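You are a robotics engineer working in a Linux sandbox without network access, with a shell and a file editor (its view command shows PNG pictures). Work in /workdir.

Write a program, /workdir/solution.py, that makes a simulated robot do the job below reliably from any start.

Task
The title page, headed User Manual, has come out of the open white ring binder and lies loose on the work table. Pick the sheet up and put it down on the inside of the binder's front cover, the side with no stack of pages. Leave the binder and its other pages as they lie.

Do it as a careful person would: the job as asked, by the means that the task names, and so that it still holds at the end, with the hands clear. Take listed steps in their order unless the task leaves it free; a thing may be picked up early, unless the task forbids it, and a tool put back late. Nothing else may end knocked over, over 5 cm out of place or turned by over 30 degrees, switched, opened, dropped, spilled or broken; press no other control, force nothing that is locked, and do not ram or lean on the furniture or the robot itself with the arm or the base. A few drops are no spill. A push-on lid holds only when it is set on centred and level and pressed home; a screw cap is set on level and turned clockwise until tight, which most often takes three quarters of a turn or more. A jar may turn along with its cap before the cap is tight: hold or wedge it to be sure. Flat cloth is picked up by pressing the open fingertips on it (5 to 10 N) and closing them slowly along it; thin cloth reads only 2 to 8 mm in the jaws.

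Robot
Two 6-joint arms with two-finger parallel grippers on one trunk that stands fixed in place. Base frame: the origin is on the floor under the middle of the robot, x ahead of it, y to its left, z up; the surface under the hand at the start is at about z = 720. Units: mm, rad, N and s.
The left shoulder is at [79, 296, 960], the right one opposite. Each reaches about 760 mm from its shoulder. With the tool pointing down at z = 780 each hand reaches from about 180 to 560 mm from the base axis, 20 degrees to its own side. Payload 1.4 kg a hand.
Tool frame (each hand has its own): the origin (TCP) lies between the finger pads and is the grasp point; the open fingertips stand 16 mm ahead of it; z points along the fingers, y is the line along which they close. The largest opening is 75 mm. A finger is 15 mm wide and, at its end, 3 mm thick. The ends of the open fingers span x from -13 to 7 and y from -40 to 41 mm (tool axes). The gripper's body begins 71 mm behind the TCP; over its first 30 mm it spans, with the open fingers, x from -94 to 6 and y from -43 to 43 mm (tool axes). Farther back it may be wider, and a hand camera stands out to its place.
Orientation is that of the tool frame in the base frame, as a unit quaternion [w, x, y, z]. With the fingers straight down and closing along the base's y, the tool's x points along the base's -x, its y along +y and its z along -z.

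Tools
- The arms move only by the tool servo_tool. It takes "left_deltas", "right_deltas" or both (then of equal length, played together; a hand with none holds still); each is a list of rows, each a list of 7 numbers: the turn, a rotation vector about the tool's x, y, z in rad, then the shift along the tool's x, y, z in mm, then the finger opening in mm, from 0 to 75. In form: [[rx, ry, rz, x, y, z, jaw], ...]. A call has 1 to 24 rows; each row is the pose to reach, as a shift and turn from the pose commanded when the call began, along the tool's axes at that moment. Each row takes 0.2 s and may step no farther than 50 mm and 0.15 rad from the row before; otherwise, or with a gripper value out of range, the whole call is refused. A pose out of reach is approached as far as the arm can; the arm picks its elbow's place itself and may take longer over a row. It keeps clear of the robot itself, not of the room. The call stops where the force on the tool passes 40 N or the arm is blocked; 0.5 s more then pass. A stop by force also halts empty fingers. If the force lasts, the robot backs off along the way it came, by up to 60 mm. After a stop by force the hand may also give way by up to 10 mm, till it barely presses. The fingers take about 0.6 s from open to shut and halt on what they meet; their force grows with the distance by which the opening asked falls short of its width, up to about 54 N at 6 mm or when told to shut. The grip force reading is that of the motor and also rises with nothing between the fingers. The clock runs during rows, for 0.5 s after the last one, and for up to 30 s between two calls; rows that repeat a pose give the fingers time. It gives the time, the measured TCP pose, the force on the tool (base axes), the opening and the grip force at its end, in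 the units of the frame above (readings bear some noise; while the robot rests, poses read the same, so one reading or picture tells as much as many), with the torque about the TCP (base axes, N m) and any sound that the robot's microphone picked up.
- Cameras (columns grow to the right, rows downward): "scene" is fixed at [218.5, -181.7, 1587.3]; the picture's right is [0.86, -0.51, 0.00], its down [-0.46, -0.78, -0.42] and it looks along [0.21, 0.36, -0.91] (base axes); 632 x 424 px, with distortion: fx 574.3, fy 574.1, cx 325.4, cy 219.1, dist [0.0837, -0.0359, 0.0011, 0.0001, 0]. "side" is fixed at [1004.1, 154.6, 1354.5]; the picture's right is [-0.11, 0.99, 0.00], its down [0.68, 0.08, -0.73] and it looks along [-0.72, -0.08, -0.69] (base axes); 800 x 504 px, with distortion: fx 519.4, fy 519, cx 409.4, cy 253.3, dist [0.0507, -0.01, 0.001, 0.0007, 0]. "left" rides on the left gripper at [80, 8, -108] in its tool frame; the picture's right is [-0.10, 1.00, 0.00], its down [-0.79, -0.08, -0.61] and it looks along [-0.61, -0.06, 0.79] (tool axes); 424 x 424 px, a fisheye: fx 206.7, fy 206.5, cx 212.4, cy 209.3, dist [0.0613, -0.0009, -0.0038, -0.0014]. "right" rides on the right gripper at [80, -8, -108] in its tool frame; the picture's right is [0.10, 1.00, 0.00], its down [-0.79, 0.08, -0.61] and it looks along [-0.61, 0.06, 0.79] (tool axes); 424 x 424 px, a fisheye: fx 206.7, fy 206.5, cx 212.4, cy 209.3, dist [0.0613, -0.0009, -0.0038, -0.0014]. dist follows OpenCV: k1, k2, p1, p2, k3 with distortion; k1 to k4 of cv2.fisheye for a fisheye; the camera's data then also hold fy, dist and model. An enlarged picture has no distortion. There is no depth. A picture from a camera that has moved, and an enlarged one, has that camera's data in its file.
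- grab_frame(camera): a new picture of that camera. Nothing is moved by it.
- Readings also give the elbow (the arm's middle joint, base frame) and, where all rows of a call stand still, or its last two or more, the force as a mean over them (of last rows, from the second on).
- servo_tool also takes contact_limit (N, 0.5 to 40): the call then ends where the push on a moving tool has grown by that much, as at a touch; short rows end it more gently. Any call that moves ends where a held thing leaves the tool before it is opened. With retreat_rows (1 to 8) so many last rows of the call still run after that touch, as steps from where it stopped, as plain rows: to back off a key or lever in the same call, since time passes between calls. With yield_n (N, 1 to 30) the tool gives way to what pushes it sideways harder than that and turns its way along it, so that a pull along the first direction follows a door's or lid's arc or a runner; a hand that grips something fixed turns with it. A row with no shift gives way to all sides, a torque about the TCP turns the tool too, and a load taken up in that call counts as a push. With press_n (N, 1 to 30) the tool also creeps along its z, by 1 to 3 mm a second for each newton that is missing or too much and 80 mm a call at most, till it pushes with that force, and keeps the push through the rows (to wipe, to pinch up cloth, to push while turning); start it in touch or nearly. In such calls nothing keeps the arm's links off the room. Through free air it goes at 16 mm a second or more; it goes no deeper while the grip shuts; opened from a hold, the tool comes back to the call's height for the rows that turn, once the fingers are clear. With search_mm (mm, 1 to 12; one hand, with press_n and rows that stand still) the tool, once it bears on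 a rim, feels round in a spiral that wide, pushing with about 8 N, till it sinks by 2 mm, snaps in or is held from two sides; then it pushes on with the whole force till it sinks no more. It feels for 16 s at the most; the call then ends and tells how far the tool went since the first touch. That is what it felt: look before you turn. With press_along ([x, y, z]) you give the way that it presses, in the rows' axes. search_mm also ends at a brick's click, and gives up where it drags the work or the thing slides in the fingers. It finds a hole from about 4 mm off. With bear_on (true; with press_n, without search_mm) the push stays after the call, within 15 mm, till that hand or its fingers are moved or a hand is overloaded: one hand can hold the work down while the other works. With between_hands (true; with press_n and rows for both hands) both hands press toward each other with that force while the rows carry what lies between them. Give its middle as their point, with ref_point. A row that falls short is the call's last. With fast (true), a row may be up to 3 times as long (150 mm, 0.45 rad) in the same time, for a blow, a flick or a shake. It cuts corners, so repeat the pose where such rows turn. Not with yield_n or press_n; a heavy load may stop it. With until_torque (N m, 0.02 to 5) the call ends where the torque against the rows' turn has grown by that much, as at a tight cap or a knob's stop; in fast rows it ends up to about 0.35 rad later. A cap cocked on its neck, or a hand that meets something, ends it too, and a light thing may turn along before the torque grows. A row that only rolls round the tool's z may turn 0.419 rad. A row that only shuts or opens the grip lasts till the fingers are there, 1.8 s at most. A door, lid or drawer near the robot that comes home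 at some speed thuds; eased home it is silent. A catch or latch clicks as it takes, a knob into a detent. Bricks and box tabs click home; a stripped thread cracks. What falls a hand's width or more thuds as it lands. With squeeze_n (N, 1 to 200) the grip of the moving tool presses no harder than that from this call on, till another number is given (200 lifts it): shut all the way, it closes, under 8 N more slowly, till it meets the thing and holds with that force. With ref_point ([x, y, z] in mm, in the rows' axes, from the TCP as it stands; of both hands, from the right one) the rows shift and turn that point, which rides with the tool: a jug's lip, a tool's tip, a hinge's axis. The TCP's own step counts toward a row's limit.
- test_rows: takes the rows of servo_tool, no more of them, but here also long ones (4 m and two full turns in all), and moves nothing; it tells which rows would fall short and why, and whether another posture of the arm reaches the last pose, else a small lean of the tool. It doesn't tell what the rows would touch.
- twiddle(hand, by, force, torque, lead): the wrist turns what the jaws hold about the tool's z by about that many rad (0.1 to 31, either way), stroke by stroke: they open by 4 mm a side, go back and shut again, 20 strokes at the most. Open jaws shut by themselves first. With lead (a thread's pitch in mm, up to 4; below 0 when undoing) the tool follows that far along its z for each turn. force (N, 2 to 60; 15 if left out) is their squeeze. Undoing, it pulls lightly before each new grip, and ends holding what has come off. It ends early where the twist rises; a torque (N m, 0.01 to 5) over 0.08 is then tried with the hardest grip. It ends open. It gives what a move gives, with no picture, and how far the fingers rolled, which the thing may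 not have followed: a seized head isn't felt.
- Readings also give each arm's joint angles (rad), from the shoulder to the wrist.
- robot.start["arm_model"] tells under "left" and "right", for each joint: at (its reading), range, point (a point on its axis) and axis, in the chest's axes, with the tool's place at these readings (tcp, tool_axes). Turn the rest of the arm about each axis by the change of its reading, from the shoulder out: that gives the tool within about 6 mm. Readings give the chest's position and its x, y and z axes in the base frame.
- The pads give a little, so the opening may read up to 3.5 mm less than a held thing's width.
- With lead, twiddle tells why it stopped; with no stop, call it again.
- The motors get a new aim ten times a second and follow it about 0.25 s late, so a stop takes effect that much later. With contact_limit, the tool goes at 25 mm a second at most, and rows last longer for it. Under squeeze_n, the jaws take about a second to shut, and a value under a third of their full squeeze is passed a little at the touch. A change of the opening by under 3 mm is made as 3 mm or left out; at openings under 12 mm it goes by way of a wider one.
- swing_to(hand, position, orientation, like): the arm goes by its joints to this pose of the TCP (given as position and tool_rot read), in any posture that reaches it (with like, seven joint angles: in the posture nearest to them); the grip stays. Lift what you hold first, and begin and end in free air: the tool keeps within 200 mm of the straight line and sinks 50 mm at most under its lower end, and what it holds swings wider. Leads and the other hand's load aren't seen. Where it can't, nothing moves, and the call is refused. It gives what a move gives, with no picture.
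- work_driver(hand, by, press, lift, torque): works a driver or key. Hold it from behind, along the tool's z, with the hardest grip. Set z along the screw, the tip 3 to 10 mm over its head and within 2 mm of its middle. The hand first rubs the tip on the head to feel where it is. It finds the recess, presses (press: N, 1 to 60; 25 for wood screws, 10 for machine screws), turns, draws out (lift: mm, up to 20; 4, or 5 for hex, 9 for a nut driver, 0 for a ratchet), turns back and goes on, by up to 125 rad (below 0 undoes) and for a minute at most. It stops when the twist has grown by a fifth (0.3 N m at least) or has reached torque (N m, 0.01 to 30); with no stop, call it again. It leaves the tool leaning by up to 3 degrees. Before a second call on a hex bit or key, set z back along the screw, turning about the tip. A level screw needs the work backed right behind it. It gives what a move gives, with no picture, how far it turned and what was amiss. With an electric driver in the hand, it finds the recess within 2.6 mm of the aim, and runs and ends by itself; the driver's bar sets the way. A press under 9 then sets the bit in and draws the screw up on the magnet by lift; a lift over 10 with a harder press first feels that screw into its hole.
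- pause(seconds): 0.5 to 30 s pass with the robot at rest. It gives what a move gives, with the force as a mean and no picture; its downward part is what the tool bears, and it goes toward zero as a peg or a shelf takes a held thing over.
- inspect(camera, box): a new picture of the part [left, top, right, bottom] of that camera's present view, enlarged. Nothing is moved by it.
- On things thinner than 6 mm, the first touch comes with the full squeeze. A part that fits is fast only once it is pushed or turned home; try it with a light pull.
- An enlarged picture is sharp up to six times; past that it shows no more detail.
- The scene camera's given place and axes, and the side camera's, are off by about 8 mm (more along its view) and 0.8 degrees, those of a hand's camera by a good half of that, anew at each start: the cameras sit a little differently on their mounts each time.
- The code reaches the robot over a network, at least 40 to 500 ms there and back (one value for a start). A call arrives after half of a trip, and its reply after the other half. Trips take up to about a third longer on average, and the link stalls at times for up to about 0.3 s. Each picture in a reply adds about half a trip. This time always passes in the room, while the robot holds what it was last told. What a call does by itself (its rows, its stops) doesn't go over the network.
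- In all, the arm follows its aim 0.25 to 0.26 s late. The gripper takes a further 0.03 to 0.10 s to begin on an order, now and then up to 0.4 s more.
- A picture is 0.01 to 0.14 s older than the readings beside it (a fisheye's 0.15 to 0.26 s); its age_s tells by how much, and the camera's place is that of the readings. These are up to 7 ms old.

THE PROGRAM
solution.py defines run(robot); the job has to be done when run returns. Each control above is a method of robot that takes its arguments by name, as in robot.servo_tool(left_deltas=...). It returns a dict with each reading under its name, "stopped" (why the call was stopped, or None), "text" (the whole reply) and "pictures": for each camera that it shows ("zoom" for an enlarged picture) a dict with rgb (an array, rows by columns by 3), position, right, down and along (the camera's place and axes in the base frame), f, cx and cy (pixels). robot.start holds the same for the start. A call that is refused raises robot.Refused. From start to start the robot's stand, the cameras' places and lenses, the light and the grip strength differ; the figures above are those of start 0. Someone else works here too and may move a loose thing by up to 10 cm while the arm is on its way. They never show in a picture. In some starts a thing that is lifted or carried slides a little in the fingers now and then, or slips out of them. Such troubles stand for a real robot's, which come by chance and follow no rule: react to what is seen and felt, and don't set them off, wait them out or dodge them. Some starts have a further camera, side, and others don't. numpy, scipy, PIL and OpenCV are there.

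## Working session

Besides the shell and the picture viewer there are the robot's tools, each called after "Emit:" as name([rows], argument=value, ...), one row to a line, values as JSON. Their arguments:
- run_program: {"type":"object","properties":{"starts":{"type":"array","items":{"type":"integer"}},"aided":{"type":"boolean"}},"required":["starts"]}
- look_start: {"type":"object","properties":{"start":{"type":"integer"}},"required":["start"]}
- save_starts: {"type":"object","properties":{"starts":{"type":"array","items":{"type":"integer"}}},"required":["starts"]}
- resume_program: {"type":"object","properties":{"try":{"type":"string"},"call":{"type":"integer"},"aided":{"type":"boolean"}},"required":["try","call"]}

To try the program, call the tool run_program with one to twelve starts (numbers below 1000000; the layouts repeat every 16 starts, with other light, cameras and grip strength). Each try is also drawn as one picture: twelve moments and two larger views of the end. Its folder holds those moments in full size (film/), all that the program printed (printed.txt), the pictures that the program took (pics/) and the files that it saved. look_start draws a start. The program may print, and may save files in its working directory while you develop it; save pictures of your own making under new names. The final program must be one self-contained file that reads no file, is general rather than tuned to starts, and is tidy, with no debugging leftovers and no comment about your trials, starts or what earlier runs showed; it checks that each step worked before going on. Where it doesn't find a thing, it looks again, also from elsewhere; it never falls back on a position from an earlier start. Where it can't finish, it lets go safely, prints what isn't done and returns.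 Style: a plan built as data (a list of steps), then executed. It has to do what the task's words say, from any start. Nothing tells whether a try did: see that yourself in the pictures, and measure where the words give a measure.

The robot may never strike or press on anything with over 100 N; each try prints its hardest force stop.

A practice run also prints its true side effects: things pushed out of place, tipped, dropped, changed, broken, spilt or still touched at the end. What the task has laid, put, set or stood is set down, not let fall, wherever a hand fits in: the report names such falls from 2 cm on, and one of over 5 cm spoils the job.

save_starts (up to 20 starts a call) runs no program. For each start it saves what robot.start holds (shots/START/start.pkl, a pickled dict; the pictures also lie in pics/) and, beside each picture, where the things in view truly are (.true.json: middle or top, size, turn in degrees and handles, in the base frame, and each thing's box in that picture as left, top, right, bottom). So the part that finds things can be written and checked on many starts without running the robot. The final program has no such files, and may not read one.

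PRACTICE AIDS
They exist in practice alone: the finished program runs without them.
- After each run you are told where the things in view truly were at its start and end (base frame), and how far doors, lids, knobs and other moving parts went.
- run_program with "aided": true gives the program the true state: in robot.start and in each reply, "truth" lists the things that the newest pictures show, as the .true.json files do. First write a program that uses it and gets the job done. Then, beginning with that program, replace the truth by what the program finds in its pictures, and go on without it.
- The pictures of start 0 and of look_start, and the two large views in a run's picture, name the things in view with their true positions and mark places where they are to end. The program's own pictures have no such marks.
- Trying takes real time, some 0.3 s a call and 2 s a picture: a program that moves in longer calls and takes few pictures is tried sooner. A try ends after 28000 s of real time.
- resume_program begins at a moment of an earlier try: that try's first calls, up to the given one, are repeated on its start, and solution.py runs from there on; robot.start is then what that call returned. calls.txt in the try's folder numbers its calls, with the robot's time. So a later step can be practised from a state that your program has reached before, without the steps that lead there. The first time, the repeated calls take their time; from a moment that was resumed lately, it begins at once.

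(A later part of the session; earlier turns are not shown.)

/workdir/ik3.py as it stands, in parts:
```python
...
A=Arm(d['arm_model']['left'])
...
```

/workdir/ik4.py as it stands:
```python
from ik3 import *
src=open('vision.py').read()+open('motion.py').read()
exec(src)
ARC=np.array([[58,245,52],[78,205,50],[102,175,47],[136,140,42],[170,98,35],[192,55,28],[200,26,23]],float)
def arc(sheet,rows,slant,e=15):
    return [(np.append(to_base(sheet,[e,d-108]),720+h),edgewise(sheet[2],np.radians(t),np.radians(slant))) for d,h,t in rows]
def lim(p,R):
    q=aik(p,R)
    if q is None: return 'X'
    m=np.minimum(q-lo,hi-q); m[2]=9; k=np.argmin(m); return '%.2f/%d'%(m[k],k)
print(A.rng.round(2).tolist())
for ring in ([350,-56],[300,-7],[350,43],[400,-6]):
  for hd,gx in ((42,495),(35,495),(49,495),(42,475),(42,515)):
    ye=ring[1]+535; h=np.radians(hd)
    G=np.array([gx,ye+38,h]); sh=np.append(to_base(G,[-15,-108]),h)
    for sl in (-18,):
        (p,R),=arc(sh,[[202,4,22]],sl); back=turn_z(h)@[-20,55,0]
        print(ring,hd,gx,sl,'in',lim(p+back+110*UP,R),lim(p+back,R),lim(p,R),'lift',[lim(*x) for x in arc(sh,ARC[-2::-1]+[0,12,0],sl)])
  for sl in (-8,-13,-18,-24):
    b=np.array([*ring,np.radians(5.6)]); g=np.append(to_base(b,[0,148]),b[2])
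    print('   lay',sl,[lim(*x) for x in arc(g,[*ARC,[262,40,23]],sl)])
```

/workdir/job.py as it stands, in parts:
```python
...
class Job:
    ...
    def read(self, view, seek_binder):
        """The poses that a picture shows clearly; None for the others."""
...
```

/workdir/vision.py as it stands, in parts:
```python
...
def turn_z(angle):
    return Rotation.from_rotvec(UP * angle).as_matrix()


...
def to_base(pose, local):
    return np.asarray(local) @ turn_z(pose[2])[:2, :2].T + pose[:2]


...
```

View /workdir/m.png

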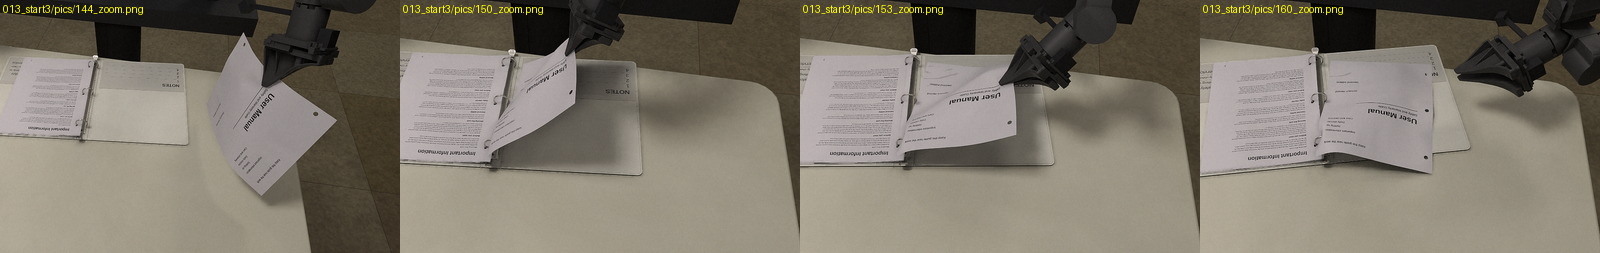

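```bash
cd /workdir && cat > ik5.py <<'EOF'
exec(open('ik4.py').read().split("print(A.rng")[0])
ARC=np.array([[45,245,82],[50,225,80],[75,200,73],[102,175,64],[136,138,53],[170,96,41],[192,55,29],[200,26,22]],float)
for ring in ([350,-56],[300,-7],[350,43],[400,-6]):
  ye=ring[1]+535
  for hd,dx in ((48,0),(41,20),(55,20),(41,-20)):
    h=np.radians(hd); gx=60+np.sqrt(495**2-(ye+35-300)**2)+dx
    G=np.array([gx,ye+35,h]); sh=np.append(to_base(G,[-15,-108]),h)
    for sl in (hd-62,):
        (p,R),=arc(sh,[[202,4,22]],sl); back=turn_z(h)@[-20,55,0]
        print(ring,hd,round(gx),sl,'in',lim(p+back,R),'lift',[lim(p-[k,0,0],R) for (p,R),k in zip(arc(sh,ARC[-2::-1]+[0,10,0],sl),[0,0,15,45,85,125,145])])
  for sl in (-6,-14,-22):
    b=np.array([*ring,np.radians(5.6)]); g=np.append(to_base(b,[0,157]),b[2])
    print('   lay',sl,[lim(*x) for x in arc(g,ARC,sl)],[lim(*arc(g,[[255,36,23]],sl,e)[0]) for e in (25,50)])
EOF
python ik5.py | tr -d "'"
```

```text
[350, -56] 48 506 -14 in 0.40/5 lift [0.59/5, 0.81/5, 1.03/4, 0.77/4, 0.59/4, 0.44/4, 0.36/4]
[350, -56] 41 526 -21 in 0.41/5 lift [0.61/5, 0.82/5, 1.06/5, 0.90/4, 0.75/4, 0.61/4, 0.53/4]
[350, -56] 55 526 -7 in 0.43/5 lift [0.61/5, 0.82/5, 0.83/3, 0.50/4, 0.26/4, 0.03/4, -0.04/4]
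[350, -56] 41 486 -21 in 0.37/5 lift [0.57/5, 0.80/5, 1.03/5, 0.98/4, 0.82/4, 0.68/4, 0.60/4]
   lay -6 [0.35/4, 0.47/4, 0.70/4, 0.93/4, 0.84/3, 0.71/5, 0.48/5, 0.35/5] [0.39/5, 0.38/5]
   lay -14 [0.49/4, 0.61/4, 0.84/4, 0.93/3, 0.69/3, 0.56/3, 0.51/5, 0.37/5] [0.35/5, 0.35/5]
   lay -22 [0.62/4, 0.74/4, 0.98/4, 0.81/3, 0.56/3, 0.41/3, 0.41/3, 0.43/5] [0.35/5, 0.36/5]
[300, -7] 48 479 -14 in 0.36/5 lift [0.53/5, 0.76/5, 0.94/4, 0.73/4, 0.58/4, 0.46/4, 0.38/4]
[300, -7] 41 499 -21 in 0.36/5 lift [0.54/5, 0.76/5, 0.99/5, 0.87/4, 0.75/4, 0.63/4, 0.56/4]
[300, -7] 55 499 -7 in 0.37/5 lift [0.55/5, 0.77/5, 0.74/4, 0.45/4, 0.26/4, 0.10/4, 0.03/4]
[300, -7] 41 459 -21 in 0.33/5 lift [0.51/5, 0.73/5, 0.97/5, 0.93/4, 0.81/4, 0.69/4, 0.61/4]
   lay -6 [0.43/4, 0.54/4, 0.73/4, 0.82/3, 0.64/3, 0.59/3, 0.48/5, 0.39/5] [0.49/5, 0.47/5]
   lay -14 [0.55/4, 0.66/4, 0.86/4, 0.69/3, 0.50/3, 0.43/3, 0.45/5, 0.34/5] [0.42/5, 0.40/5]
   lay -22 [0.66/4, 0.77/4, 0.80/3, 0.58/3, 0.36/3, 0.27/3, 0.36/3, 0.32/5] [0.36/5, 0.35/5]
[350, 43] 48 443 -14 in 0.34/5 lift [0.48/5, 0.71/5, 0.83/4, 0.67/4, 0.56/4, 0.46/4, 0.40/4]
[350, 43] 41 463 -21 in 0.32/5 lift [0.48/5, 0.70/5, 0.94/5, 0.82/4, 0.73/4, 0.64/4, 0.58/4]
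[350, 43] 55 463 -7 in 0.35/5 lift [0.50/5, 0.72/5, 0.62/4, 0.40/4, 0.26/4, 0.14/4, 0.08/4]
[350, 43] 41 423 -21 in 0.32/5 lift [0.46/5, 0.68/5, 0.91/5, 0.87/4, 0.78/4, 0.69/4, 0.61/4]
   lay -6 [0.40/4, 0.51/4, 0.67/4, 0.82/4, 0.89/3, 0.68/5, 0.51/5, 0.43/5] [0.38/4, 0.34/4]
   lay -14 [0.55/4, 0.65/4, 0.83/4, 0.86/3, 0.74/3, 0.66/5, 0.46/5, 0.37/5] [0.44/5, 0.42/5]
   lay -22 [0.69/4, 0.80/4, 0.89/3, 0.72/3, 0.58/3, 0.58/3, 0.43/5, 0.32/5] [0.37/5, 0.36/5]
[400, -6] 48 479 -14 in 0.36/5 lift [0.53/5, 0.76/5, 0.94/4, 0.72/4, 0.58/4, 0.46/4, 0.38/4]
[400, -6] 41 499 -21 in 0.35/5 lift [0.54/5, 0.76/5, 0.99/5, 0.87/4, 0.75/4, 0.63/4, 0.56/4]
[400, -6] 55 499 -7 in 0.37/5 lift [0.55/5, 0.77/5, 0.74/4, 0.45/4, 0.26/4, 0.10/4, 0.03/4]
[400, -6] 41 459 -21 in 0.33/5 lift [0.50/5, 0.73/5, 0.97/5, 0.93/4, 0.81/4, 0.69/4, 0.61/4]
   lay -6 [0.30/4, 0.42/4, 0.63/4, 0.82/4, 0.92/5, 0.68/5, 0.47/5, 0.36/5] [0.42/5, 0.41/5]
   lay -14 [0.48/4, 0.59/4, 0.80/4, 1.01/4, 0.91/3, 0.70/5, 0.47/5, 0.34/5] [0.36/5, 0.36/5]
   lay -22 [0.64/4, 0.76/4, 0.97/4, 0.94/3, 0.75/3, 0.67/3, 0.49/5, 0.36/5] [0.34/5, 0.34/5]
```

```bash
cd /workdir && cat motion.py && cat job.py
```

```text
SHOULDER = np.array([60.0, 300.0])    # the upright axis of the left arm
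FINGERTIP = 16.0                      # from the TCP to the ends of the fingers
DOWN = np.diag([-1.0, 1.0, -1.0])


def leaning(yaw, lean):
    """Tool axes with the fingers down, leaning forward toward a compass direction."""
    return Rotation.from_euler("ZY", [yaw, -lean]).as_matrix() @ DOWN


def edgewise(heading, tilt, slant):
    """Tool axes with one finger above the other, pointing to the right of a heading and down."""
    roll = Rotation.from_euler("ZX", [heading, tilt - np.pi / 2]).as_matrix()
    return roll @ DOWN @ Rotation.from_euler("y", slant).as_matrix()


def bearing(xy):
    """Direction and distance of a point from the left arm's upright axis."""
    x, y = np.moveaxis(np.asarray(xy)[..., :2] - SHOULDER, -1, 0)
    return np.arctan2(y, x), np.hypot(x, y)


class Arm:
    """One arm, with the pose that it was last told to take."""

    def __init__(self, robot, side):
        self.robot, self.side = robot, side
        self.reply = robot.start
        self.aim = self.pose
        self.jaw = min(self.gap, 75.0)

    @property
    def pose(self):
        return hand_pose(self.reply, self.side)

    @property
    def gap(self):
        return self.reply[self.side + "_finger_gap"]

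    @property
    def lift_force(self):
        return self.reply[self.side + "_force"][2]

    def _row(self, position, axes, jaw):
        origin, frame = self.aim
        turn = Rotation.from_matrix(frame.T @ axes).as_rotvec()
        return [float(v) for v in (*turn, *((position - origin) @ frame), jaw)]

    def reaches(self, poses):
        rows = [self._row(*pose, self.jaw) for pose in poses]
        return "fall short" not in self.robot.test_rows(**{self.side + "_deltas": rows})["text"]

    def follow(self, poses, step=30.0, jaw=None, least_rows=1):
        """Goes through (position, axes) poses by steps of so many mm; False if that was cut short."""
        path, (origin, frame) = [], self.aim
        for position, axes in poses:
            shift, turn = position - origin, Rotation.from_matrix(frame.T @ axes).as_rotvec()
            count = max(least_rows, np.linalg.norm(shift) / step,
                        np.linalg.norm(turn) / min(0.13, step / 200))
            path += [(origin + f * shift, frame @ Rotation.from_rotvec(f * turn).as_matrix())
                     for f in np.linspace(0, 1, int(np.ceil(count)) + 1)[1:]]
            origin, frame = position, axes
        jaws = np.linspace(self.jaw, self.jaw if jaw is None else jaw, len(path) + 1)[1:]
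        for first in range(0, len(path), 24):
            part = list(zip(path, jaws))[first:first + 24]
            rows = [self._row(*pose, opening) for pose, opening in part]
            self.reply = self.robot.servo_tool(**{self.side + "_deltas": rows})
            self.aim, self.jaw = part[-1]
            if self.reply["stopped"] or "out of reach" in self.reply["text"]:
                self.aim = self.pose
                return False
        return True

    def go(self, position, axes=None, **options):
        return self.follow([(np.array(position, float), self.aim[1] if axes is None else axes)],
                           **options)

    def shift(self, by, **options):
        return self.go(self.aim[0] + by, **options)

    def rest(self, rows=1):
        return self.shift(np.zeros(3), least_rows=rows)

    def settle(self, position):
        """Makes up for the soft joints till the TCP reads this position."""
        for _ in range(3):
            error = position - self.pose[0]
            if np.linalg.norm(error) < 3 or not self.shift(np.clip(error, -20, 20), step=8):
                break


VIEW_Z = TABLE_Z + 230.0
GRIP_REACH = 505.0                    # from the arm's axis to where the sheet is taken
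GRIP_TURN = np.radians(42)            # between the sheet and the table's edge there
OVERHANG = 38.0                       # of the gripped point beyond the table's edge
GRIP_POINT = np.array([15.0, SHEET[1]])
GRIP_DEPTH = 14.0
GOAL = np.array([0.0, 135.0, 0.0])    # the sheet's pose in the binder's frame
LAY_MARGIN = np.array([0.0, 12.0, 0.0])   # keeps the sheet off the rings while it is laid
# The hand's way while the sheet unrolls from its free edge: distance, height, tilt in degrees.
ARC = np.array([[30, 245, 66], [45, 212, 66], [70, 195, 64], [102, 173, 61], [136, 138, 53],
                [170, 96, 41], [192, 55, 29], [200, 26, 22]], float)

Sight = namedtuple("Sight", "binder sheet edge")
Step = namedtuple("Step", "name action retry_from")


class Failed(Exception):
    """A step didn't have the effect that it should have."""


def require(condition, complaint):
    if not condition:
        raise Failed(complaint)


def outline(pose, half):
    """Points all round a rectangle."""
    t = np.linspace(-1, 1, 15)
    one = np.ones_like(t)
    unit = np.concatenate([np.stack(p, -1) for p in ((t, one), (t, -one), (one, t), (-one, t))])
    return to_base(pose, unit * half)


def relative(frame, pose):
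    """A rectangle's pose in the frame of another pose."""
    return np.append(to_local(frame, pose[:2]), wrap(pose[2] - frame[2], np.pi))


def absolute(frame, pose):
    return np.append(to_base(frame, pose[:2]), frame[2] + pose[2])


def close(offset, distance, degrees):
    return np.linalg.norm(offset[:2]) < distance and abs(offset[2]) < np.radians(degrees)


class Job:
    """The steps of the job, and what is known of the things' poses (x, y, heading)."""

    def __init__(self, robot):
        self.robot = robot
        self.hand = Arm(robot, "left")
        self.binder = self.sheet = self.edge = None
        self.goal = None
        self.slant = 0.0

    # Looking

    def picture(self):
        return View(self.robot.grab_frame(camera="left")["pictures"]["left"], self.hand.reply)

    def rise(self):
        position = self.hand.aim[0]
        if position[2] < TABLE_Z + 90:
            self.hand.go([*position[:2], TABLE_Z + 100], step=15)

    def view_toward(self, xy, yaw_offset=0.0):
        """A picture from above, taken with shut fingers so that they hide little."""
        yaw, distance = bearing(xy)
        lean = np.clip((distance - 490) / 10, 0, 20)
        radius = np.clip(distance - 30, 300, 410 + 3.5 * lean)
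        position = [*(SHOULDER + radius * turn_z(yaw)[:2, 0]), VIEW_Z]
        self.rise()
        self.hand.go(position, leaning(yaw + yaw_offset, np.radians(lean)), jaw=0, step=40)
        self.hand.rest()
        return self.picture()

    def read(self, view, seek_binder):
        """The poses that a picture shows clearly; None for the others."""
        binder = self.binder
        if seek_binder:
            binder = refine(view, search_binder(view, binder), None, None, [14, 6])[0]
        sheet = search_sheet(view, binder)
        for softnesses in ([14, 8], [5, 3]):
            edge = find_edge(view)
            binder, sheet = refine(view, binder, sheet, self.edge if edge is None else edge, softnesses)
        sheet[2] = GRIP_TURN + wrap(sheet[2] - GRIP_TURN, np.pi)
        shares = agreement(view, binder, sheet)
        return Sight(binder if shares["binder"][0] > 0.3 and shares["binder"][1] > 0.85 else None,
                     sheet if shares["sheet"][0] > 0.45 and shares["sheet"][1] > 0.85 else None,
                     find_edge(view))

    def note(self, sight):
        for name, pose in sight._asdict().items():
            if pose is not None:
                setattr(self, name, pose)

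    def survey(self):
        self.binder = self.sheet = None
        for xy in ([450, 60], [480, 330], [620, 200], [350, 100], [400, 480], [600, 0]):
            sight = self.read(self.view_toward(np.array(xy, float)), True)
            if sight.binder is not None or self.binder is not None:
                self.note(sight)
            if all(pose is not None for pose in (self.binder, self.sheet, self.edge)):
                return
        raise Failed("the binder, the sheet and the table's edge were not all found")

    def look_at_sheet(self):
        for yaw_offset in (-0.3, 0.2, -0.7):
            sight = self.read(self.view_toward(self.sheet[:2], yaw_offset), False)
            if sight.sheet is not None:
                return self.note(sight)
        raise Failed("the sheet is no longer where it was")

    def look_at_cover(self):
        for yaw_offset in (0.0, 0.5, -0.4):
            sight = self.read(self.view_toward(to_base(self.binder, [40, 110]), yaw_offset), True)
            if sight.binder is not None:
                self.binder, self.goal = sight.binder, absolute(sight.binder, GOAL)
                return sight
        raise Failed("the binder is no longer where it was")

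    # Sliding

    def clearance(self, sheet):
        return outside(to_local(self.binder, outline(sheet, SHEET)), BINDER).min()

    def sheet_path(self, target):
        """Poses from the sheet's to the target that keep it off the binder's rim."""
        path = np.linspace(self.sheet, target, 2 + int(np.linalg.norm(target[:2] - self.sheet[:2]) / 40))
        wanted = min(35.0, self.clearance(path[0]), self.clearance(path[-1]))
        for pose in path[1:-1] if wanted > 0 else []:
            away = (pose[:2] - self.binder[:2]) / np.linalg.norm(pose[:2] - self.binder[:2])
            while self.clearance(pose) < wanted:
                pose[:2] += 3 * away
        return path

    def finger_way(self, path):
        """The way of the point to press on: near the sheet's middle, in reach and over the table."""
        spots = np.stack(np.meshgrid(np.linspace(-1, 1, 21), np.linspace(-1, 1, 15)), -1)
        spots = spots.reshape(-1, 2) * (SHEET - 35)
        tips = np.array([to_base(pose, spots) for pose in path])
        too_far = np.maximum(bearing(tips)[1].max(0) - 570, 0)
        off_table = np.maximum(to_local(self.edge, tips)[..., 1].max(0) + 50, 0)
        return tips[:, np.argmin(np.linalg.norm(spots, axis=1) + 3 * too_far + 10 * off_table)]

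    def press(self, touch, axes):
        """Sets the fingertips down with a few newtons; gives the aim's offset from the touch."""
        hand = self.hand
        require(hand.go(touch + 90 * UP, axes, jaw=0), "the hand can't get over the sheet")
        hand.shift((touch - hand.pose[0]) * [1, 1, 0] - 65 * UP, step=12)
        slack, idle = hand.aim[0] - hand.pose[0], hand.lift_force
        for depth in range(5, 36, 5):
            hand.go(touch + slack - depth * UP, step=6)
            held_up = (hand.pose[0] + slack - hand.aim[0])[2]
            if held_up > 17 or (held_up > 4 and hand.lift_force - idle > 4):
                return hand.aim[0] - touch
        raise Failed("the fingertips felt no table")

    def slide(self, target):
        """Moves the sheet toward a pose with the shut fingertips, unless it isn't where expected."""
        hand, path = self.hand, self.sheet_path(target)
        tips, turns = self.finger_way(path), path[:, 2] - path[0, 2]
        directions, distances = bearing(tips)
        yaw = np.mean((directions - turns)[[0, -1]])
        lean = np.radians(np.clip((distances.max() - 465) / 4.4, 10, 38))
        surface = COVER_Z if outside(to_local(self.binder, tips[0]), BINDER) < 0 else TABLE_Z
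        frames = [leaning(yaw + turn, lean) for turn in turns]
        poses = [(np.append(tip, surface) - FINGERTIP * axes[:, 2], axes) for tip, axes in zip(tips, frames)]
        offset = self.press(*poses[0])
        seen = self.read(self.picture(), False).sheet
        if seen is not None and close(relative(self.sheet, seen), 40, 12):
            hand.follow([(position + offset, axes) for position, axes in poses[1:]], step=10, least_rows=4)
            hand.rest()
            self.sheet = target
        elif seen is not None:
            self.sheet = seen
        hand.shift((25 - offset[2]) * UP, step=5)

    def edge_pose(self):
        """The gripped point's pose when the sheet's left side stands out over the table's edge."""
        along, across = to_local(self.edge, SHOULDER)
        along += np.sqrt(max(GRIP_REACH ** 2 - (OVERHANG - across) ** 2, 0))
        return absolute(self.edge, [along, OVERHANG, GRIP_TURN])

    def ready_to_take(self):
        wanted, point = self.edge_pose(), to_base(self.sheet, GRIP_POINT)
        along, out = to_local(self.edge, point) - to_local(self.edge, wanted[:2])
        return abs(along) < 25 and -9 < out < 15 and abs(self.sheet[2] - wanted[2]) < np.radians(7)

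    def slide_to_edge(self):
        for _ in range(8):
            self.look_at_sheet()
            if self.ready_to_take():
                return
            target = absolute(self.edge_pose(), [*-GRIP_POINT, 0])
            if np.linalg.norm(self.sheet[:2] - target[:2]) > 150:
                target = target + np.append(turn_z(self.edge[2])[:2, :2] @ [45, -55], 0)
            self.slide(target)
        raise Failed("the sheet did not come to lie over the table's edge")

    # Carrying

    def holding_poses(self, sheet, rows):
        """Hand poses that hold the sheet's left side while its right side stays as in this pose."""
        return [(np.append(to_base(sheet, [GRIP_POINT[0], distance - SHEET[1]]), TABLE_Z + height),
                 edgewise(sheet[2], np.radians(tilt), self.slant)) for distance, height, tilt in rows]

    def grip_poses(self):
        """Above, beside and on the sheet's overhanging side."""
        (position, axes), = self.holding_poses(self.sheet, [[2 * SHEET[1] - GRIP_DEPTH, 4, 22]])
        beside = position + turn_z(self.sheet[2]) @ [-20, 55, 0]
        return [(beside + 110 * UP, axes), (beside, axes), (position, axes)]

    def lift_poses(self):
        poses = self.holding_poses(self.sheet, ARC[::-1][1:] + [0, 10, 0])
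        inward = -turn_z(bearing(self.sheet)[0])[:, 0]
        return [(position + pull * inward, axes)
                for (position, axes), pull in zip(poses, [0, 0, 10, 35, 60, 85, 105])]

    def lay_poses(self):
        return self.holding_poses(absolute(self.goal, LAY_MARGIN), ARC)

    def holds_sheet(self):
        return self.hand.jaw == 0 and self.hand.gap > 0.5

    def take(self):
        hand = self.hand
        self.look_at_cover()
        self.look_at_sheet()
        for self.slant in np.radians([-18, -12, -24, -6]):
            if hand.reaches(self.grip_poses() + self.lift_poses() + self.lay_poses()):
                break
        else:
            raise Failed("the way from the table's edge to the cover is out of reach")
        above, beside, grip = self.grip_poses()
        require(hand.go(*above, jaw=75) and hand.go(*beside, step=20), "the hand can't get beside the sheet")
        hand.settle(beside[0])
        require(hand.shift(grip[0] - beside[0], step=10), "the fingers were stopped short of the sheet")
        hand.settle(grip[0])
        hand.shift(26 * UP, jaw=0, least_rows=8)
        hand.rest(2)
        require(self.holds_sheet(), "the fingers shut on nothing")

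    def lift(self):
        arrived = self.hand.follow(self.lift_poses(), step=20)
        require(self.holds_sheet(), "the sheet slipped out of the fingers")
        require(arrived, "the hand was stopped")

    def carry(self):
        position, axes = self.lay_poses()[0]
        arrived = self.hand.follow([(position + 15 * UP, axes), (position, axes)], step=25)
        require(self.holds_sheet(), "the sheet slipped out of the fingers")
        require(arrived, "the hand was stopped")
        self.sheet = absolute(self.goal, LAY_MARGIN)

    def lay(self):
        """Lets the hanging sheet's free edge touch, then unrolls the sheet from there."""
        hand, poses = self.hand, self.holding_poses(self.sheet, ARC)
        slack = hand.aim[0] - hand.pose[0]
        hand.follow([(position + slack, axes) for position, axes in poses[1:]], step=15)
        require(self.holds_sheet(), "the sheet slipped out of the fingers")
        hand.settle(poses[-1][0])

    def let_go(self):
        hand, frame = self.hand, turn_z(self.sheet[2])
        hand.shift(np.zeros(3), jaw=16, least_rows=4)
        hand.shift(frame @ [-10, 60, 8], step=10)
        hand.shift(frame @ [0, 15, 75], step=20)
        require(hand.gap > 10, "the fingers did not open")

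    def straighten(self):
        for nudges_left in range(4, -1, -1):
            self.sheet = self.look_at_cover().sheet
            require(self.sheet is not None, "the sheet is not seen on the cover")
            offset = relative(self.goal, self.sheet)
            if close(offset, 7, 2) or (nudges_left == 0 and close(offset, 20, 6)):
                return
            require(nudges_left and close(offset, 130, 45), "the sheet does not lie on the cover")
            self.slide(np.append(self.goal[:2], self.sheet[2] - offset[2]))

    # Before and after

    def park_right_hand(self):
        Arm(self.robot, "right").go([250, -420, 980], DOWN, step=45)
        self.hand.rest()

    def withdraw(self):
        self.rise()
        self.hand.go([330, 330, VIEW_Z + 20], DOWN, step=40)

    def make_safe(self):
        """Lays down a sheet that is still held, and lifts the hand off the table."""
        if self.holds_sheet():
            poses = self.holding_poses(self.sheet, ARC)
            for position, axes in poses:
                if position[2] < self.hand.pose[0][2] + 20:
                    self.hand.go(position, axes, step=20)
            self.let_go()
        self.rise()


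PLAN = [
    Step("move the right hand aside", Job.park_right_hand, 0),
    Step("find the binder, the sheet and the table's edge", Job.survey, 1),
    Step("slide the sheet part way over the table's edge", Job.slide_to_edge, 1),
    Step("take the sheet by its faces", Job.take, 1),
    Step("lift the sheet", Job.lift, 1),
    Step("carry it over the front cover", Job.carry, 1),
    Step("lay it down", Job.lay, 1),
    Step("let go of it", Job.let_go, 1),
    Step("set it square on the cover", Job.straighten, 1),
    Step("move the hand clear", Job.withdraw, 9),
]
RETRIES = 5


def run(robot):
    job, index, retries = Job(robot), 0, RETRIES
    while index < len(PLAN):
        step = PLAN[index]
        try:
            step.action(job)
            index += 1
        except (Failed, robot.Refused) as failure:
            print(f"Could not {step.name}: {failure}.")
            job.make_safe()
            if retries == 0:
                job.withdraw()
                print("Not done: " + "; ".join(left.name for left in PLAN[index:-1]) + ".")
                return
            index, retries = step.retry_from, retries - 1
    print("The title page lies on the inside of the front cover.")
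```

```bash
cd /workdir && cat vision.py && cat debug.py && cat mk.sh lg.sh && cat ik5.py
```

```text
from collections import namedtuple

import cv2
import numpy as np
from scipy.optimize import least_squares
from scipy.spatial.transform import Rotation

TABLE_Z = 720.0
COVER_Z = TABLE_Z + 3.0
STACK_Z = TABLE_Z + 7.0
SHEET = np.array([139.5, 108.0])      # half length and half width of a page
BINDER = np.array([146.0, 268.0])     # half length and half width of the open binder
STACK_OFFSET = -102.0                 # from the spine to the middle of the pages
UP = np.array([0.0, 0.0, 1.0])


def turn_z(angle):
    return Rotation.from_rotvec(UP * angle).as_matrix()


def wrap(angle, period=2 * np.pi):
    return (angle + period / 2) % period - period / 2


def to_local(pose, xy):
    """Points of the table plane in the frame of a pose (x, y, heading)."""
    return (np.asarray(xy) - pose[:2]) @ turn_z(pose[2])[:2, :2]


def to_base(pose, local):
    return np.asarray(local) @ turn_z(pose[2])[:2, :2].T + pose[:2]


def outside(local, half):
    """How far points lie outside a centred rectangle (negative within it)."""
    return np.max(np.abs(local) - half, axis=-1)


def hand_pose(reply, side):
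    w, x, y, z = reply[side + "_tool_rot"]
    return (np.array(reply[side + "_position"], float),
            Rotation.from_quat([x, y, z, w]).as_matrix())


class View:
    """A picture of the left hand's camera, read as tones: table 0, cover about 0.5, paper 1."""

    CELL = 4.0
    GRID = np.stack(np.meshgrid(np.arange(0, 1152, CELL), np.arange(-552, 800, CELL),
                                indexing="ij"), -1)

    def __init__(self, picture, reply):
        self.camera = picture
        self.axes = np.array([picture["right"], picture["down"], picture["along"]], float)
        self.origin = np.array(picture["position"], float)
        self.pivot = hand_pose(reply, "left")[0]
        self.error = np.zeros(3)
        rgb = cv2.GaussianBlur(picture["rgb"].astype(np.float32), (0, 0), 0.8) + 4
        blue = (np.log(rgb) @ np.float32([-0.35, -0.65, 1.0])).astype(np.float32)
        light = rgb.mean(-1)
        self.rays = self._pixel_rays(blue.shape)
        self.clear = (self.rays @ self.axes[2] > np.cos(1.12)) & ~self._robot_mask(reply)
        top_light, top_clear = self.from_above(light), self.from_above(self.clear) > 0.99
        bright = np.percentile(top_light[top_clear], 90)
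        lit = self.from_above(cv2.GaussianBlur(blue, (0, 0), 2))[top_clear & (top_light > 0.7 * bright)]
        table = np.median(lit[lit < np.percentile(lit, 20) + 0.025])
        paper = lit[lit > table + 0.09]
        span = np.clip(np.median(paper) - table, 0.095, 0.15) if paper.size > 300 else 0.125
        self.tone = ((blue - table) / span).astype(np.float32)
        self.lit = light > 0.3 * bright

    def _stretch(self, angle):
        k = self.camera["dist"]
        s = angle * angle
        return 1 + s * (k[0] + s * (k[1] + s * (k[2] + s * k[3])))

    def _pixel_rays(self, shape):
        cam = self.camera
        rows, cols = np.indices(shape)
        x, y = (cols - cam["cx"]) / cam["f"], (rows - cam["cy"]) / cam["fy"]
        radius = np.hypot(x, y) + 1e-9
        angle = radius
        for _ in range(6):
            angle = radius / self._stretch(angle)
        scale = np.sin(angle) / radius
        return np.stack([x * scale, y * scale, np.cos(angle)], -1) @ self.axes

    def _pixels(self, directions):
        cam = self.camera
        x, y, z = np.moveaxis(directions @ self.axes.T, -1, 0)
        radius = np.hypot(x, y) + 1e-9
        angle = np.minimum(np.arctan2(radius, z), 1.6)
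        scale = angle * self._stretch(angle) / radius
        return np.stack([cam["cx"] + cam["f"] * x * scale,
                         cam["cy"] + cam["fy"] * y * scale], -1).astype(np.float32)

    def _robot_mask(self, reply):
        """Pixels that show this hand's fingers and body, or the other arm."""
        mask = np.zeros(self.rays.shape[:2], np.uint8)
        position, axes = hand_pose(reply, "left")
        half = reply["left_finger_gap"] / 2
        outlines = [[(0, s * (half - 6), 36), (0, s * (half + 6), 36), (0, s * (half + 27), -48),
                     (0, s * (half + 28), -110), (-90, s * (half - 6), -71)] for s in (-1, 1)]
        outlines.append([(0, y, z) for y in (-52, 52) for z in (-62, -110, -220)])
        for outline in outlines:
            corners = self._pixels(position + np.array(outline) @ axes.T - self.origin)
            cv2.fillConvexPoly(mask, cv2.convexHull(corners.astype(np.int32)), 1)
        position, axes = hand_pose(reply, "right")
        elbow = np.array(reply["right_elbow"], float)
        wrist = position + axes @ [-44, 0, -240]
        for point in np.vstack([np.linspace(position - 50 * axes[:, 2], wrist, 6),
                                np.linspace(wrist, elbow, 6), position + axes @ [50, 0, -108]]):
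            offset = point - self.origin
            mask[self.rays @ offset > np.sqrt(max(offset @ offset - 75.0 ** 2, 0))] = 1
        return mask > 0

    def _corrected(self, error):
        """The camera's place and its turn, given the hand's error (two tilts and a height)."""
        turn = Rotation.from_rotvec([error[0], error[1], 0]).as_matrix()
        return self.pivot + turn @ (self.origin - self.pivot) + UP * error[2], turn

    def from_above(self, image):
        origin, turn = self._corrected(self.error)
        points = np.dstack([self.GRID, np.full(self.GRID.shape[:2], TABLE_Z)])
        return cv2.remap(image.astype(np.float32), self._pixels((points - origin) @ turn),
                         None, cv2.INTER_LINEAR)

    def tones_from_above(self):
        """The tone of each cell of the table plane, and whether it is seen."""
        tone = self.from_above(cv2.GaussianBlur(self.tone, (0, 0), 1.2))
        return tone, self.from_above(self.clear & self.lit) > 0.99

    def on_plane(self, rays, error):
        """A function that tells where these rays meet a given height."""
        origin, turn = self._corrected(error)
        rays = rays @ turn.T
        slope = rays[:, :2] / np.maximum(-rays[:, 2:], 0.05)
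        return lambda z: origin[:2] + slope * (origin[2] - z)


def best_match(layers, reach, headings, allowed=None):
    """The pose at which shapes best agree with their evidence; layers: (evidence, shape)."""
    steps = np.arange(-reach, reach + 1, View.CELL)
    patch = np.stack(np.meshgrid(steps, steps, indexing="ij"), -1)
    best_score, best_pose = -np.inf, None
    for heading in headings:
        local = to_local(np.array([0, 0, heading]), patch)
        score = sum(cv2.filter2D(np.float32(evidence), -1, np.float32(shape(local)),
                                 borderType=cv2.BORDER_CONSTANT) for evidence, shape in layers)
        if allowed is not None:
            score = np.where(allowed, score, -np.inf)
        cell = np.unravel_index(np.argmax(score), score.shape)
        if score[cell] > best_score:
            best_score, best_pose = score[cell], np.append(View.GRID[cell], heading)
    return best_pose


def in_stack(local):
    return outside(local - [0, STACK_OFFSET], SHEET) < 0


def search_binder(view, last):
    """A coarse pose of the binder: its heading runs along the spine, the front cover lies left of it."""
    tone, seen = view.tones_from_above()
    paper = seen * np.clip((tone - 0.76) / 0.12, -1, 1)
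    table = seen * np.clip((0.17 - tone) / 0.1, -1, 1)
    cover = -np.maximum(paper, table) if last is None else -table
    layers = [(paper, in_stack),
              (cover, lambda p: (outside(p, BINDER) < 0) & ~in_stack(p)),
              (table, lambda p: np.abs(outside(p, BINDER) - 20) < 20)]
    if last is None:
        return best_match(layers, 360, np.radians(np.arange(0, 360, 5)))
    return best_match(layers, 360, last[2] + np.radians(np.arange(-35, 36, 5)),
                      np.linalg.norm(View.GRID - last[:2], axis=-1) < 140)


def search_sheet(view, binder):
    """A coarse pose of the paper that the binder's own pages don't explain."""
    tone, seen = view.tones_from_above()
    paper = seen * np.clip((tone - 0.76) / 0.12, -1, 1)
    pages = outside(to_local(binder, View.GRID) - [0, STACK_OFFSET], SHEET + 8) < 0
    paper = np.where(pages, -0.1, paper)
    layers = [(paper, lambda p: (outside(p, SHEET) < 0) - 1.0 * (np.abs(outside(p, SHEET) - 10) < 10))]
    return best_match(layers, 208, np.radians(np.arange(-90, 90, 4)))


def model_tone(at, binder, sheet, cover_tone, softness):
    """The tone that the pixels would have with the binder and the sheet at these poses."""
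    def share(distance):
        return 0.5 - 0.5 * np.tanh(distance / softness)

    tone = cover_tone * share(outside(to_local(binder, at(COVER_Z)), BINDER))
    tone += (1 - tone) * share(outside(to_local(binder, at(STACK_Z)) - [0, STACK_OFFSET], SHEET))
    if sheet is not None:
        tone += (1 - tone) * share(outside(to_local(sheet, at(TABLE_Z + 1.5)), SHEET))
    return tone


def refine(view, binder, sheet, edge, softnesses):
    """Fits the poses and the camera's error to the picture's pixels."""
    usable = view.clear & view.lit & (view.rays[..., 2] < -0.3)
    usable[::2, ::2] = usable[1::2, 1::2] = False
    rays, tone = view.rays[usable], np.clip(view.tone[usable], -0.15, 1.3)
    start = np.concatenate([[0, 0, 0, 0.45], binder, [] if sheet is None else sheet])
    slack = np.array([0.05, 0.05, 4, 0.1] + [40, 40, 0.2] * 2)[:start.size]
    values = np.concatenate([view.error, start[3:]])
    for softness in softnesses:
        at = view.on_plane(rays, values[:3])
        xy = at(TABLE_Z)
        local = to_local(values[4:7], xy)
        gaps = [outside(local, BINDER), outside(local - [0, STACK_OFFSET], SHEET)]
        if sheet is not None:
            gaps.append(outside(to_local(values[7:], xy), SHEET))
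        near = (np.min(np.abs(gaps), axis=0) < 2.5 * softness + 6)
        near &= outside(local, [BINDER[0] + 20, 20]) > 0
        if edge is not None:
            near &= to_local(edge, xy)[:, 1] < 5
        chosen = np.flatnonzero(near)
        chosen = chosen[::1 + chosen.size // 7000]

        def residuals(v):
            model = model_tone(view.on_plane(rays[chosen], v[:3]), v[4:7],
                               None if sheet is None else v[7:], v[3], softness)
            return np.concatenate([model - tone[chosen], 0.25 * (v - start) / slack])

        values = least_squares(residuals, values, x_scale=slack, loss="soft_l1", f_scale=0.3,
                               max_nfev=12).x
    view.error = values[:3]
    return values[4:7], None if sheet is None else values[7:]


def find_edge(view):
    """The table's left edge as a pose on it that heads along it, with the floor to its left."""
    tone, seen = view.tones_from_above()
    clear = view.from_above(view.clear) > 0.99
    top = seen & (tone > -0.6)
    floor = clear & ~top
    bare = top & (tone < 0.3)
    span = 5
    inner = np.all([np.roll(bare, k, 1) for k in range(span)], axis=0)
    outer = np.all([np.roll(floor, -k, 1) for k in range(1, 2 * span)], axis=0)
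    points = View.GRID[inner & outer] + [0, View.CELL / 2]
    best = np.zeros(len(points), bool)
    for heading in np.radians(np.arange(-30, 30.1, 1.0)) if len(points) else []:
        across = to_local(np.array([0, 0, heading]), points)[:, 1]
        near = np.abs(across[:, None] - across) < 4
        most = near[np.argmax(near.sum(1))]
        best = most if most.sum() > best.sum() else best
    if best.sum() < 24:
        return None
    x, y = points[best].T
    return np.array([x.mean(), y.mean(), np.arctan(np.polyfit(x, y, 1)[0])])


def agreement(view, binder, sheet):
    """How much of the binder's and the sheet's outline is seen, and seen as the poses say."""
    tone, seen = view.tones_from_above()
    local = to_local(binder, View.GRID)
    to_binder = outside(local, BINDER)
    to_pages = outside(local - [0, STACK_OFFSET], SHEET)
    to_sheet = outside(to_local(sheet, View.GRID), SHEET)

    def rate(region, good):
        count = (region & seen).sum()
        return count / max(region.sum(), 1), (region & seen & good).sum() / max(count, 1)

    return {"binder": rate((np.abs(to_binder) > 6) & (np.abs(to_binder) < 26) & (to_sheet > 6),
                           (tone > 0.17) == (to_binder < 0)),
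            "sheet": rate((np.abs(to_sheet) > 6) & (np.abs(to_sheet) < 26) & (to_pages > 6),
                          (tone > 0.76) == (to_sheet < 0))}


# ---- debug wrapper
import pickle, re, sys, time
from PIL import Image
_log = open("log.txt", "w")
def _p(*a):
    print(*a, file=_log); _log.flush()
def _f(p):
    return "None" if p is None else f"({p[0]:.0f} {p[1]:.0f} {np.degrees(p[2]):.1f})"
def _truth(reply):
    out = {}
    for t in reply.get("truth") or []:
        if t["name"] == "user manual page":
            C = np.array(t["own_corners"]); a = (C[2] - C[1]) + (C[3] - C[0])
            out["sheet"] = np.array([*C.mean(0)[:2], np.arctan2(a[1], a[0])]); out["C"] = C; out["top"] = t["top_z"]; out["open"] = t["lies_open"]
        if t["name"] == "ring binder":
            out["binder"] = np.array([*t["centre"][:2], np.radians(t["yaw"] - 90.4)])
    return out
_follow = Arm.follow
def _follow2(self, poses, **kw):
    ok = _follow(self, poses, **kw); r = self.reply; t = _truth(r); s = self.side
    caller = sys._getframe(1)
    while caller.f_code.co_name in ("go", "shift", "rest"): caller = caller.f_back
    extra = [l for l in r["text"].split("\n") if not re.match(r"(left_|right_|chest |time_s)[\w ]*:|(left|right) joints allow", l)]
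    _p(f"  {caller.f_code.co_name} t={r['time_s']} aim={self.aim[0].round().tolist()} off={(self.pose[0]-self.aim[0]).round().tolist()} F={np.round(r[s+'_force']).tolist()} gap={self.gap}",
       f"S={_f(t['sheet'])} z={t['C'][:,2].astype(int).tolist()} top={t['top']:.0f} open={t['open']}" if "sheet" in t else "", "" if ok else f"CUT q={r[s+'_joint angles']}", r["stopped"] or "", extra or "")
    return ok
Arm.follow = _follow2
_n = [0]
def _picture(self):
    reply = {**self.hand.reply, **self.robot.grab_frame(camera="left")}
    _n[0] += 1
    keep = {k: v for k, v in reply.items() if k != "text"}
    keep["job"] = {k: getattr(self, k) for k in ("binder", "sheet", "edge")}; keep["caller"] = sys._getframe(1).f_code.co_name + "/" + sys._getframe(2).f_code.co_name
    pickle.dump(keep, open(f"v{_n[0]:02d}.pkl", "wb"))
    v = View(reply["pictures"]["left"], reply); v.t = _truth(reply); v.n = _n[0]
    return v
Job.picture = _picture
_agreement = agreement
def agreement(view, b, s):
    seen = _agreement(view, b, s); t = view.t
    _p(f"LOOK {view.n} {sys._getframe(2).f_code.co_name} B={_f(b)} S={_f(s)} rel={_f(relative(b,s))} E={_f(find_edge(view))}", [np.round(x, 2).tolist() for x in seen.values()], "err", np.degrees(view.error[:2]).round(1).tolist(), view.error[2].round(1),
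       "| dB", _f(b - t["binder"]) if "binder" in t else "", "dS", _f(s - t["sheet"]) if "sheet" in t else "", "truerel", _f(relative(t["binder"], t["sheet"])) if "sheet" in t and "binder" in t else "")
    return seen
#!/bin/sh
cat vision.py motion.py job.py $1 > solution.py && python -c "import ast;ast.parse(open('solution.py').read())"
#!/bin/sh
d=$(ls -d runs/$1* | tail -1)
cut -c1-${3:-230} $d/log.txt | sed 's/\.0\b//g' | grep -E "${2:-.}"
exec(open('ik4.py').read().split("print(A.rng")[0])
ARC=np.array([[45,245,82],[50,225,80],[75,200,73],[102,175,64],[136,138,53],[170,96,41],[192,55,29],[200,26,22]],float)
for ring in ([350,-56],[300,-7],[350,43],[400,-6]):
  ye=ring[1]+535
  for hd,dx in ((48,0),(41,20),(55,20),(41,-20)):
    h=np.radians(hd); gx=60+np.sqrt(495**2-(ye+35-300)**2)+dx
    G=np.array([gx,ye+35,h]); sh=np.append(to_base(G,[-15,-108]),h)
    for sl in (hd-62,):
        (p,R),=arc(sh,[[202,4,22]],sl); back=turn_z(h)@[-20,55,0]
        print(ring,hd,round(gx),sl,'in',lim(p+back,R),'lift',[lim(p-[k,0,0],R) for (p,R),k in zip(arc(sh,ARC[-2::-1]+[0,10,0],sl),[0,0,15,45,85,125,145])])
  for sl in (-6,-14,-22):
    b=np.array([*ring,np.radians(5.6)]); g=np.append(to_base(b,[0,157]),b[2])
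    print('   lay',sl,[lim(*x) for x in arc(g,ARC,sl)],[lim(*arc(g,[[255,36,23]],sl,e)[0]) for e in (25,50)])
```

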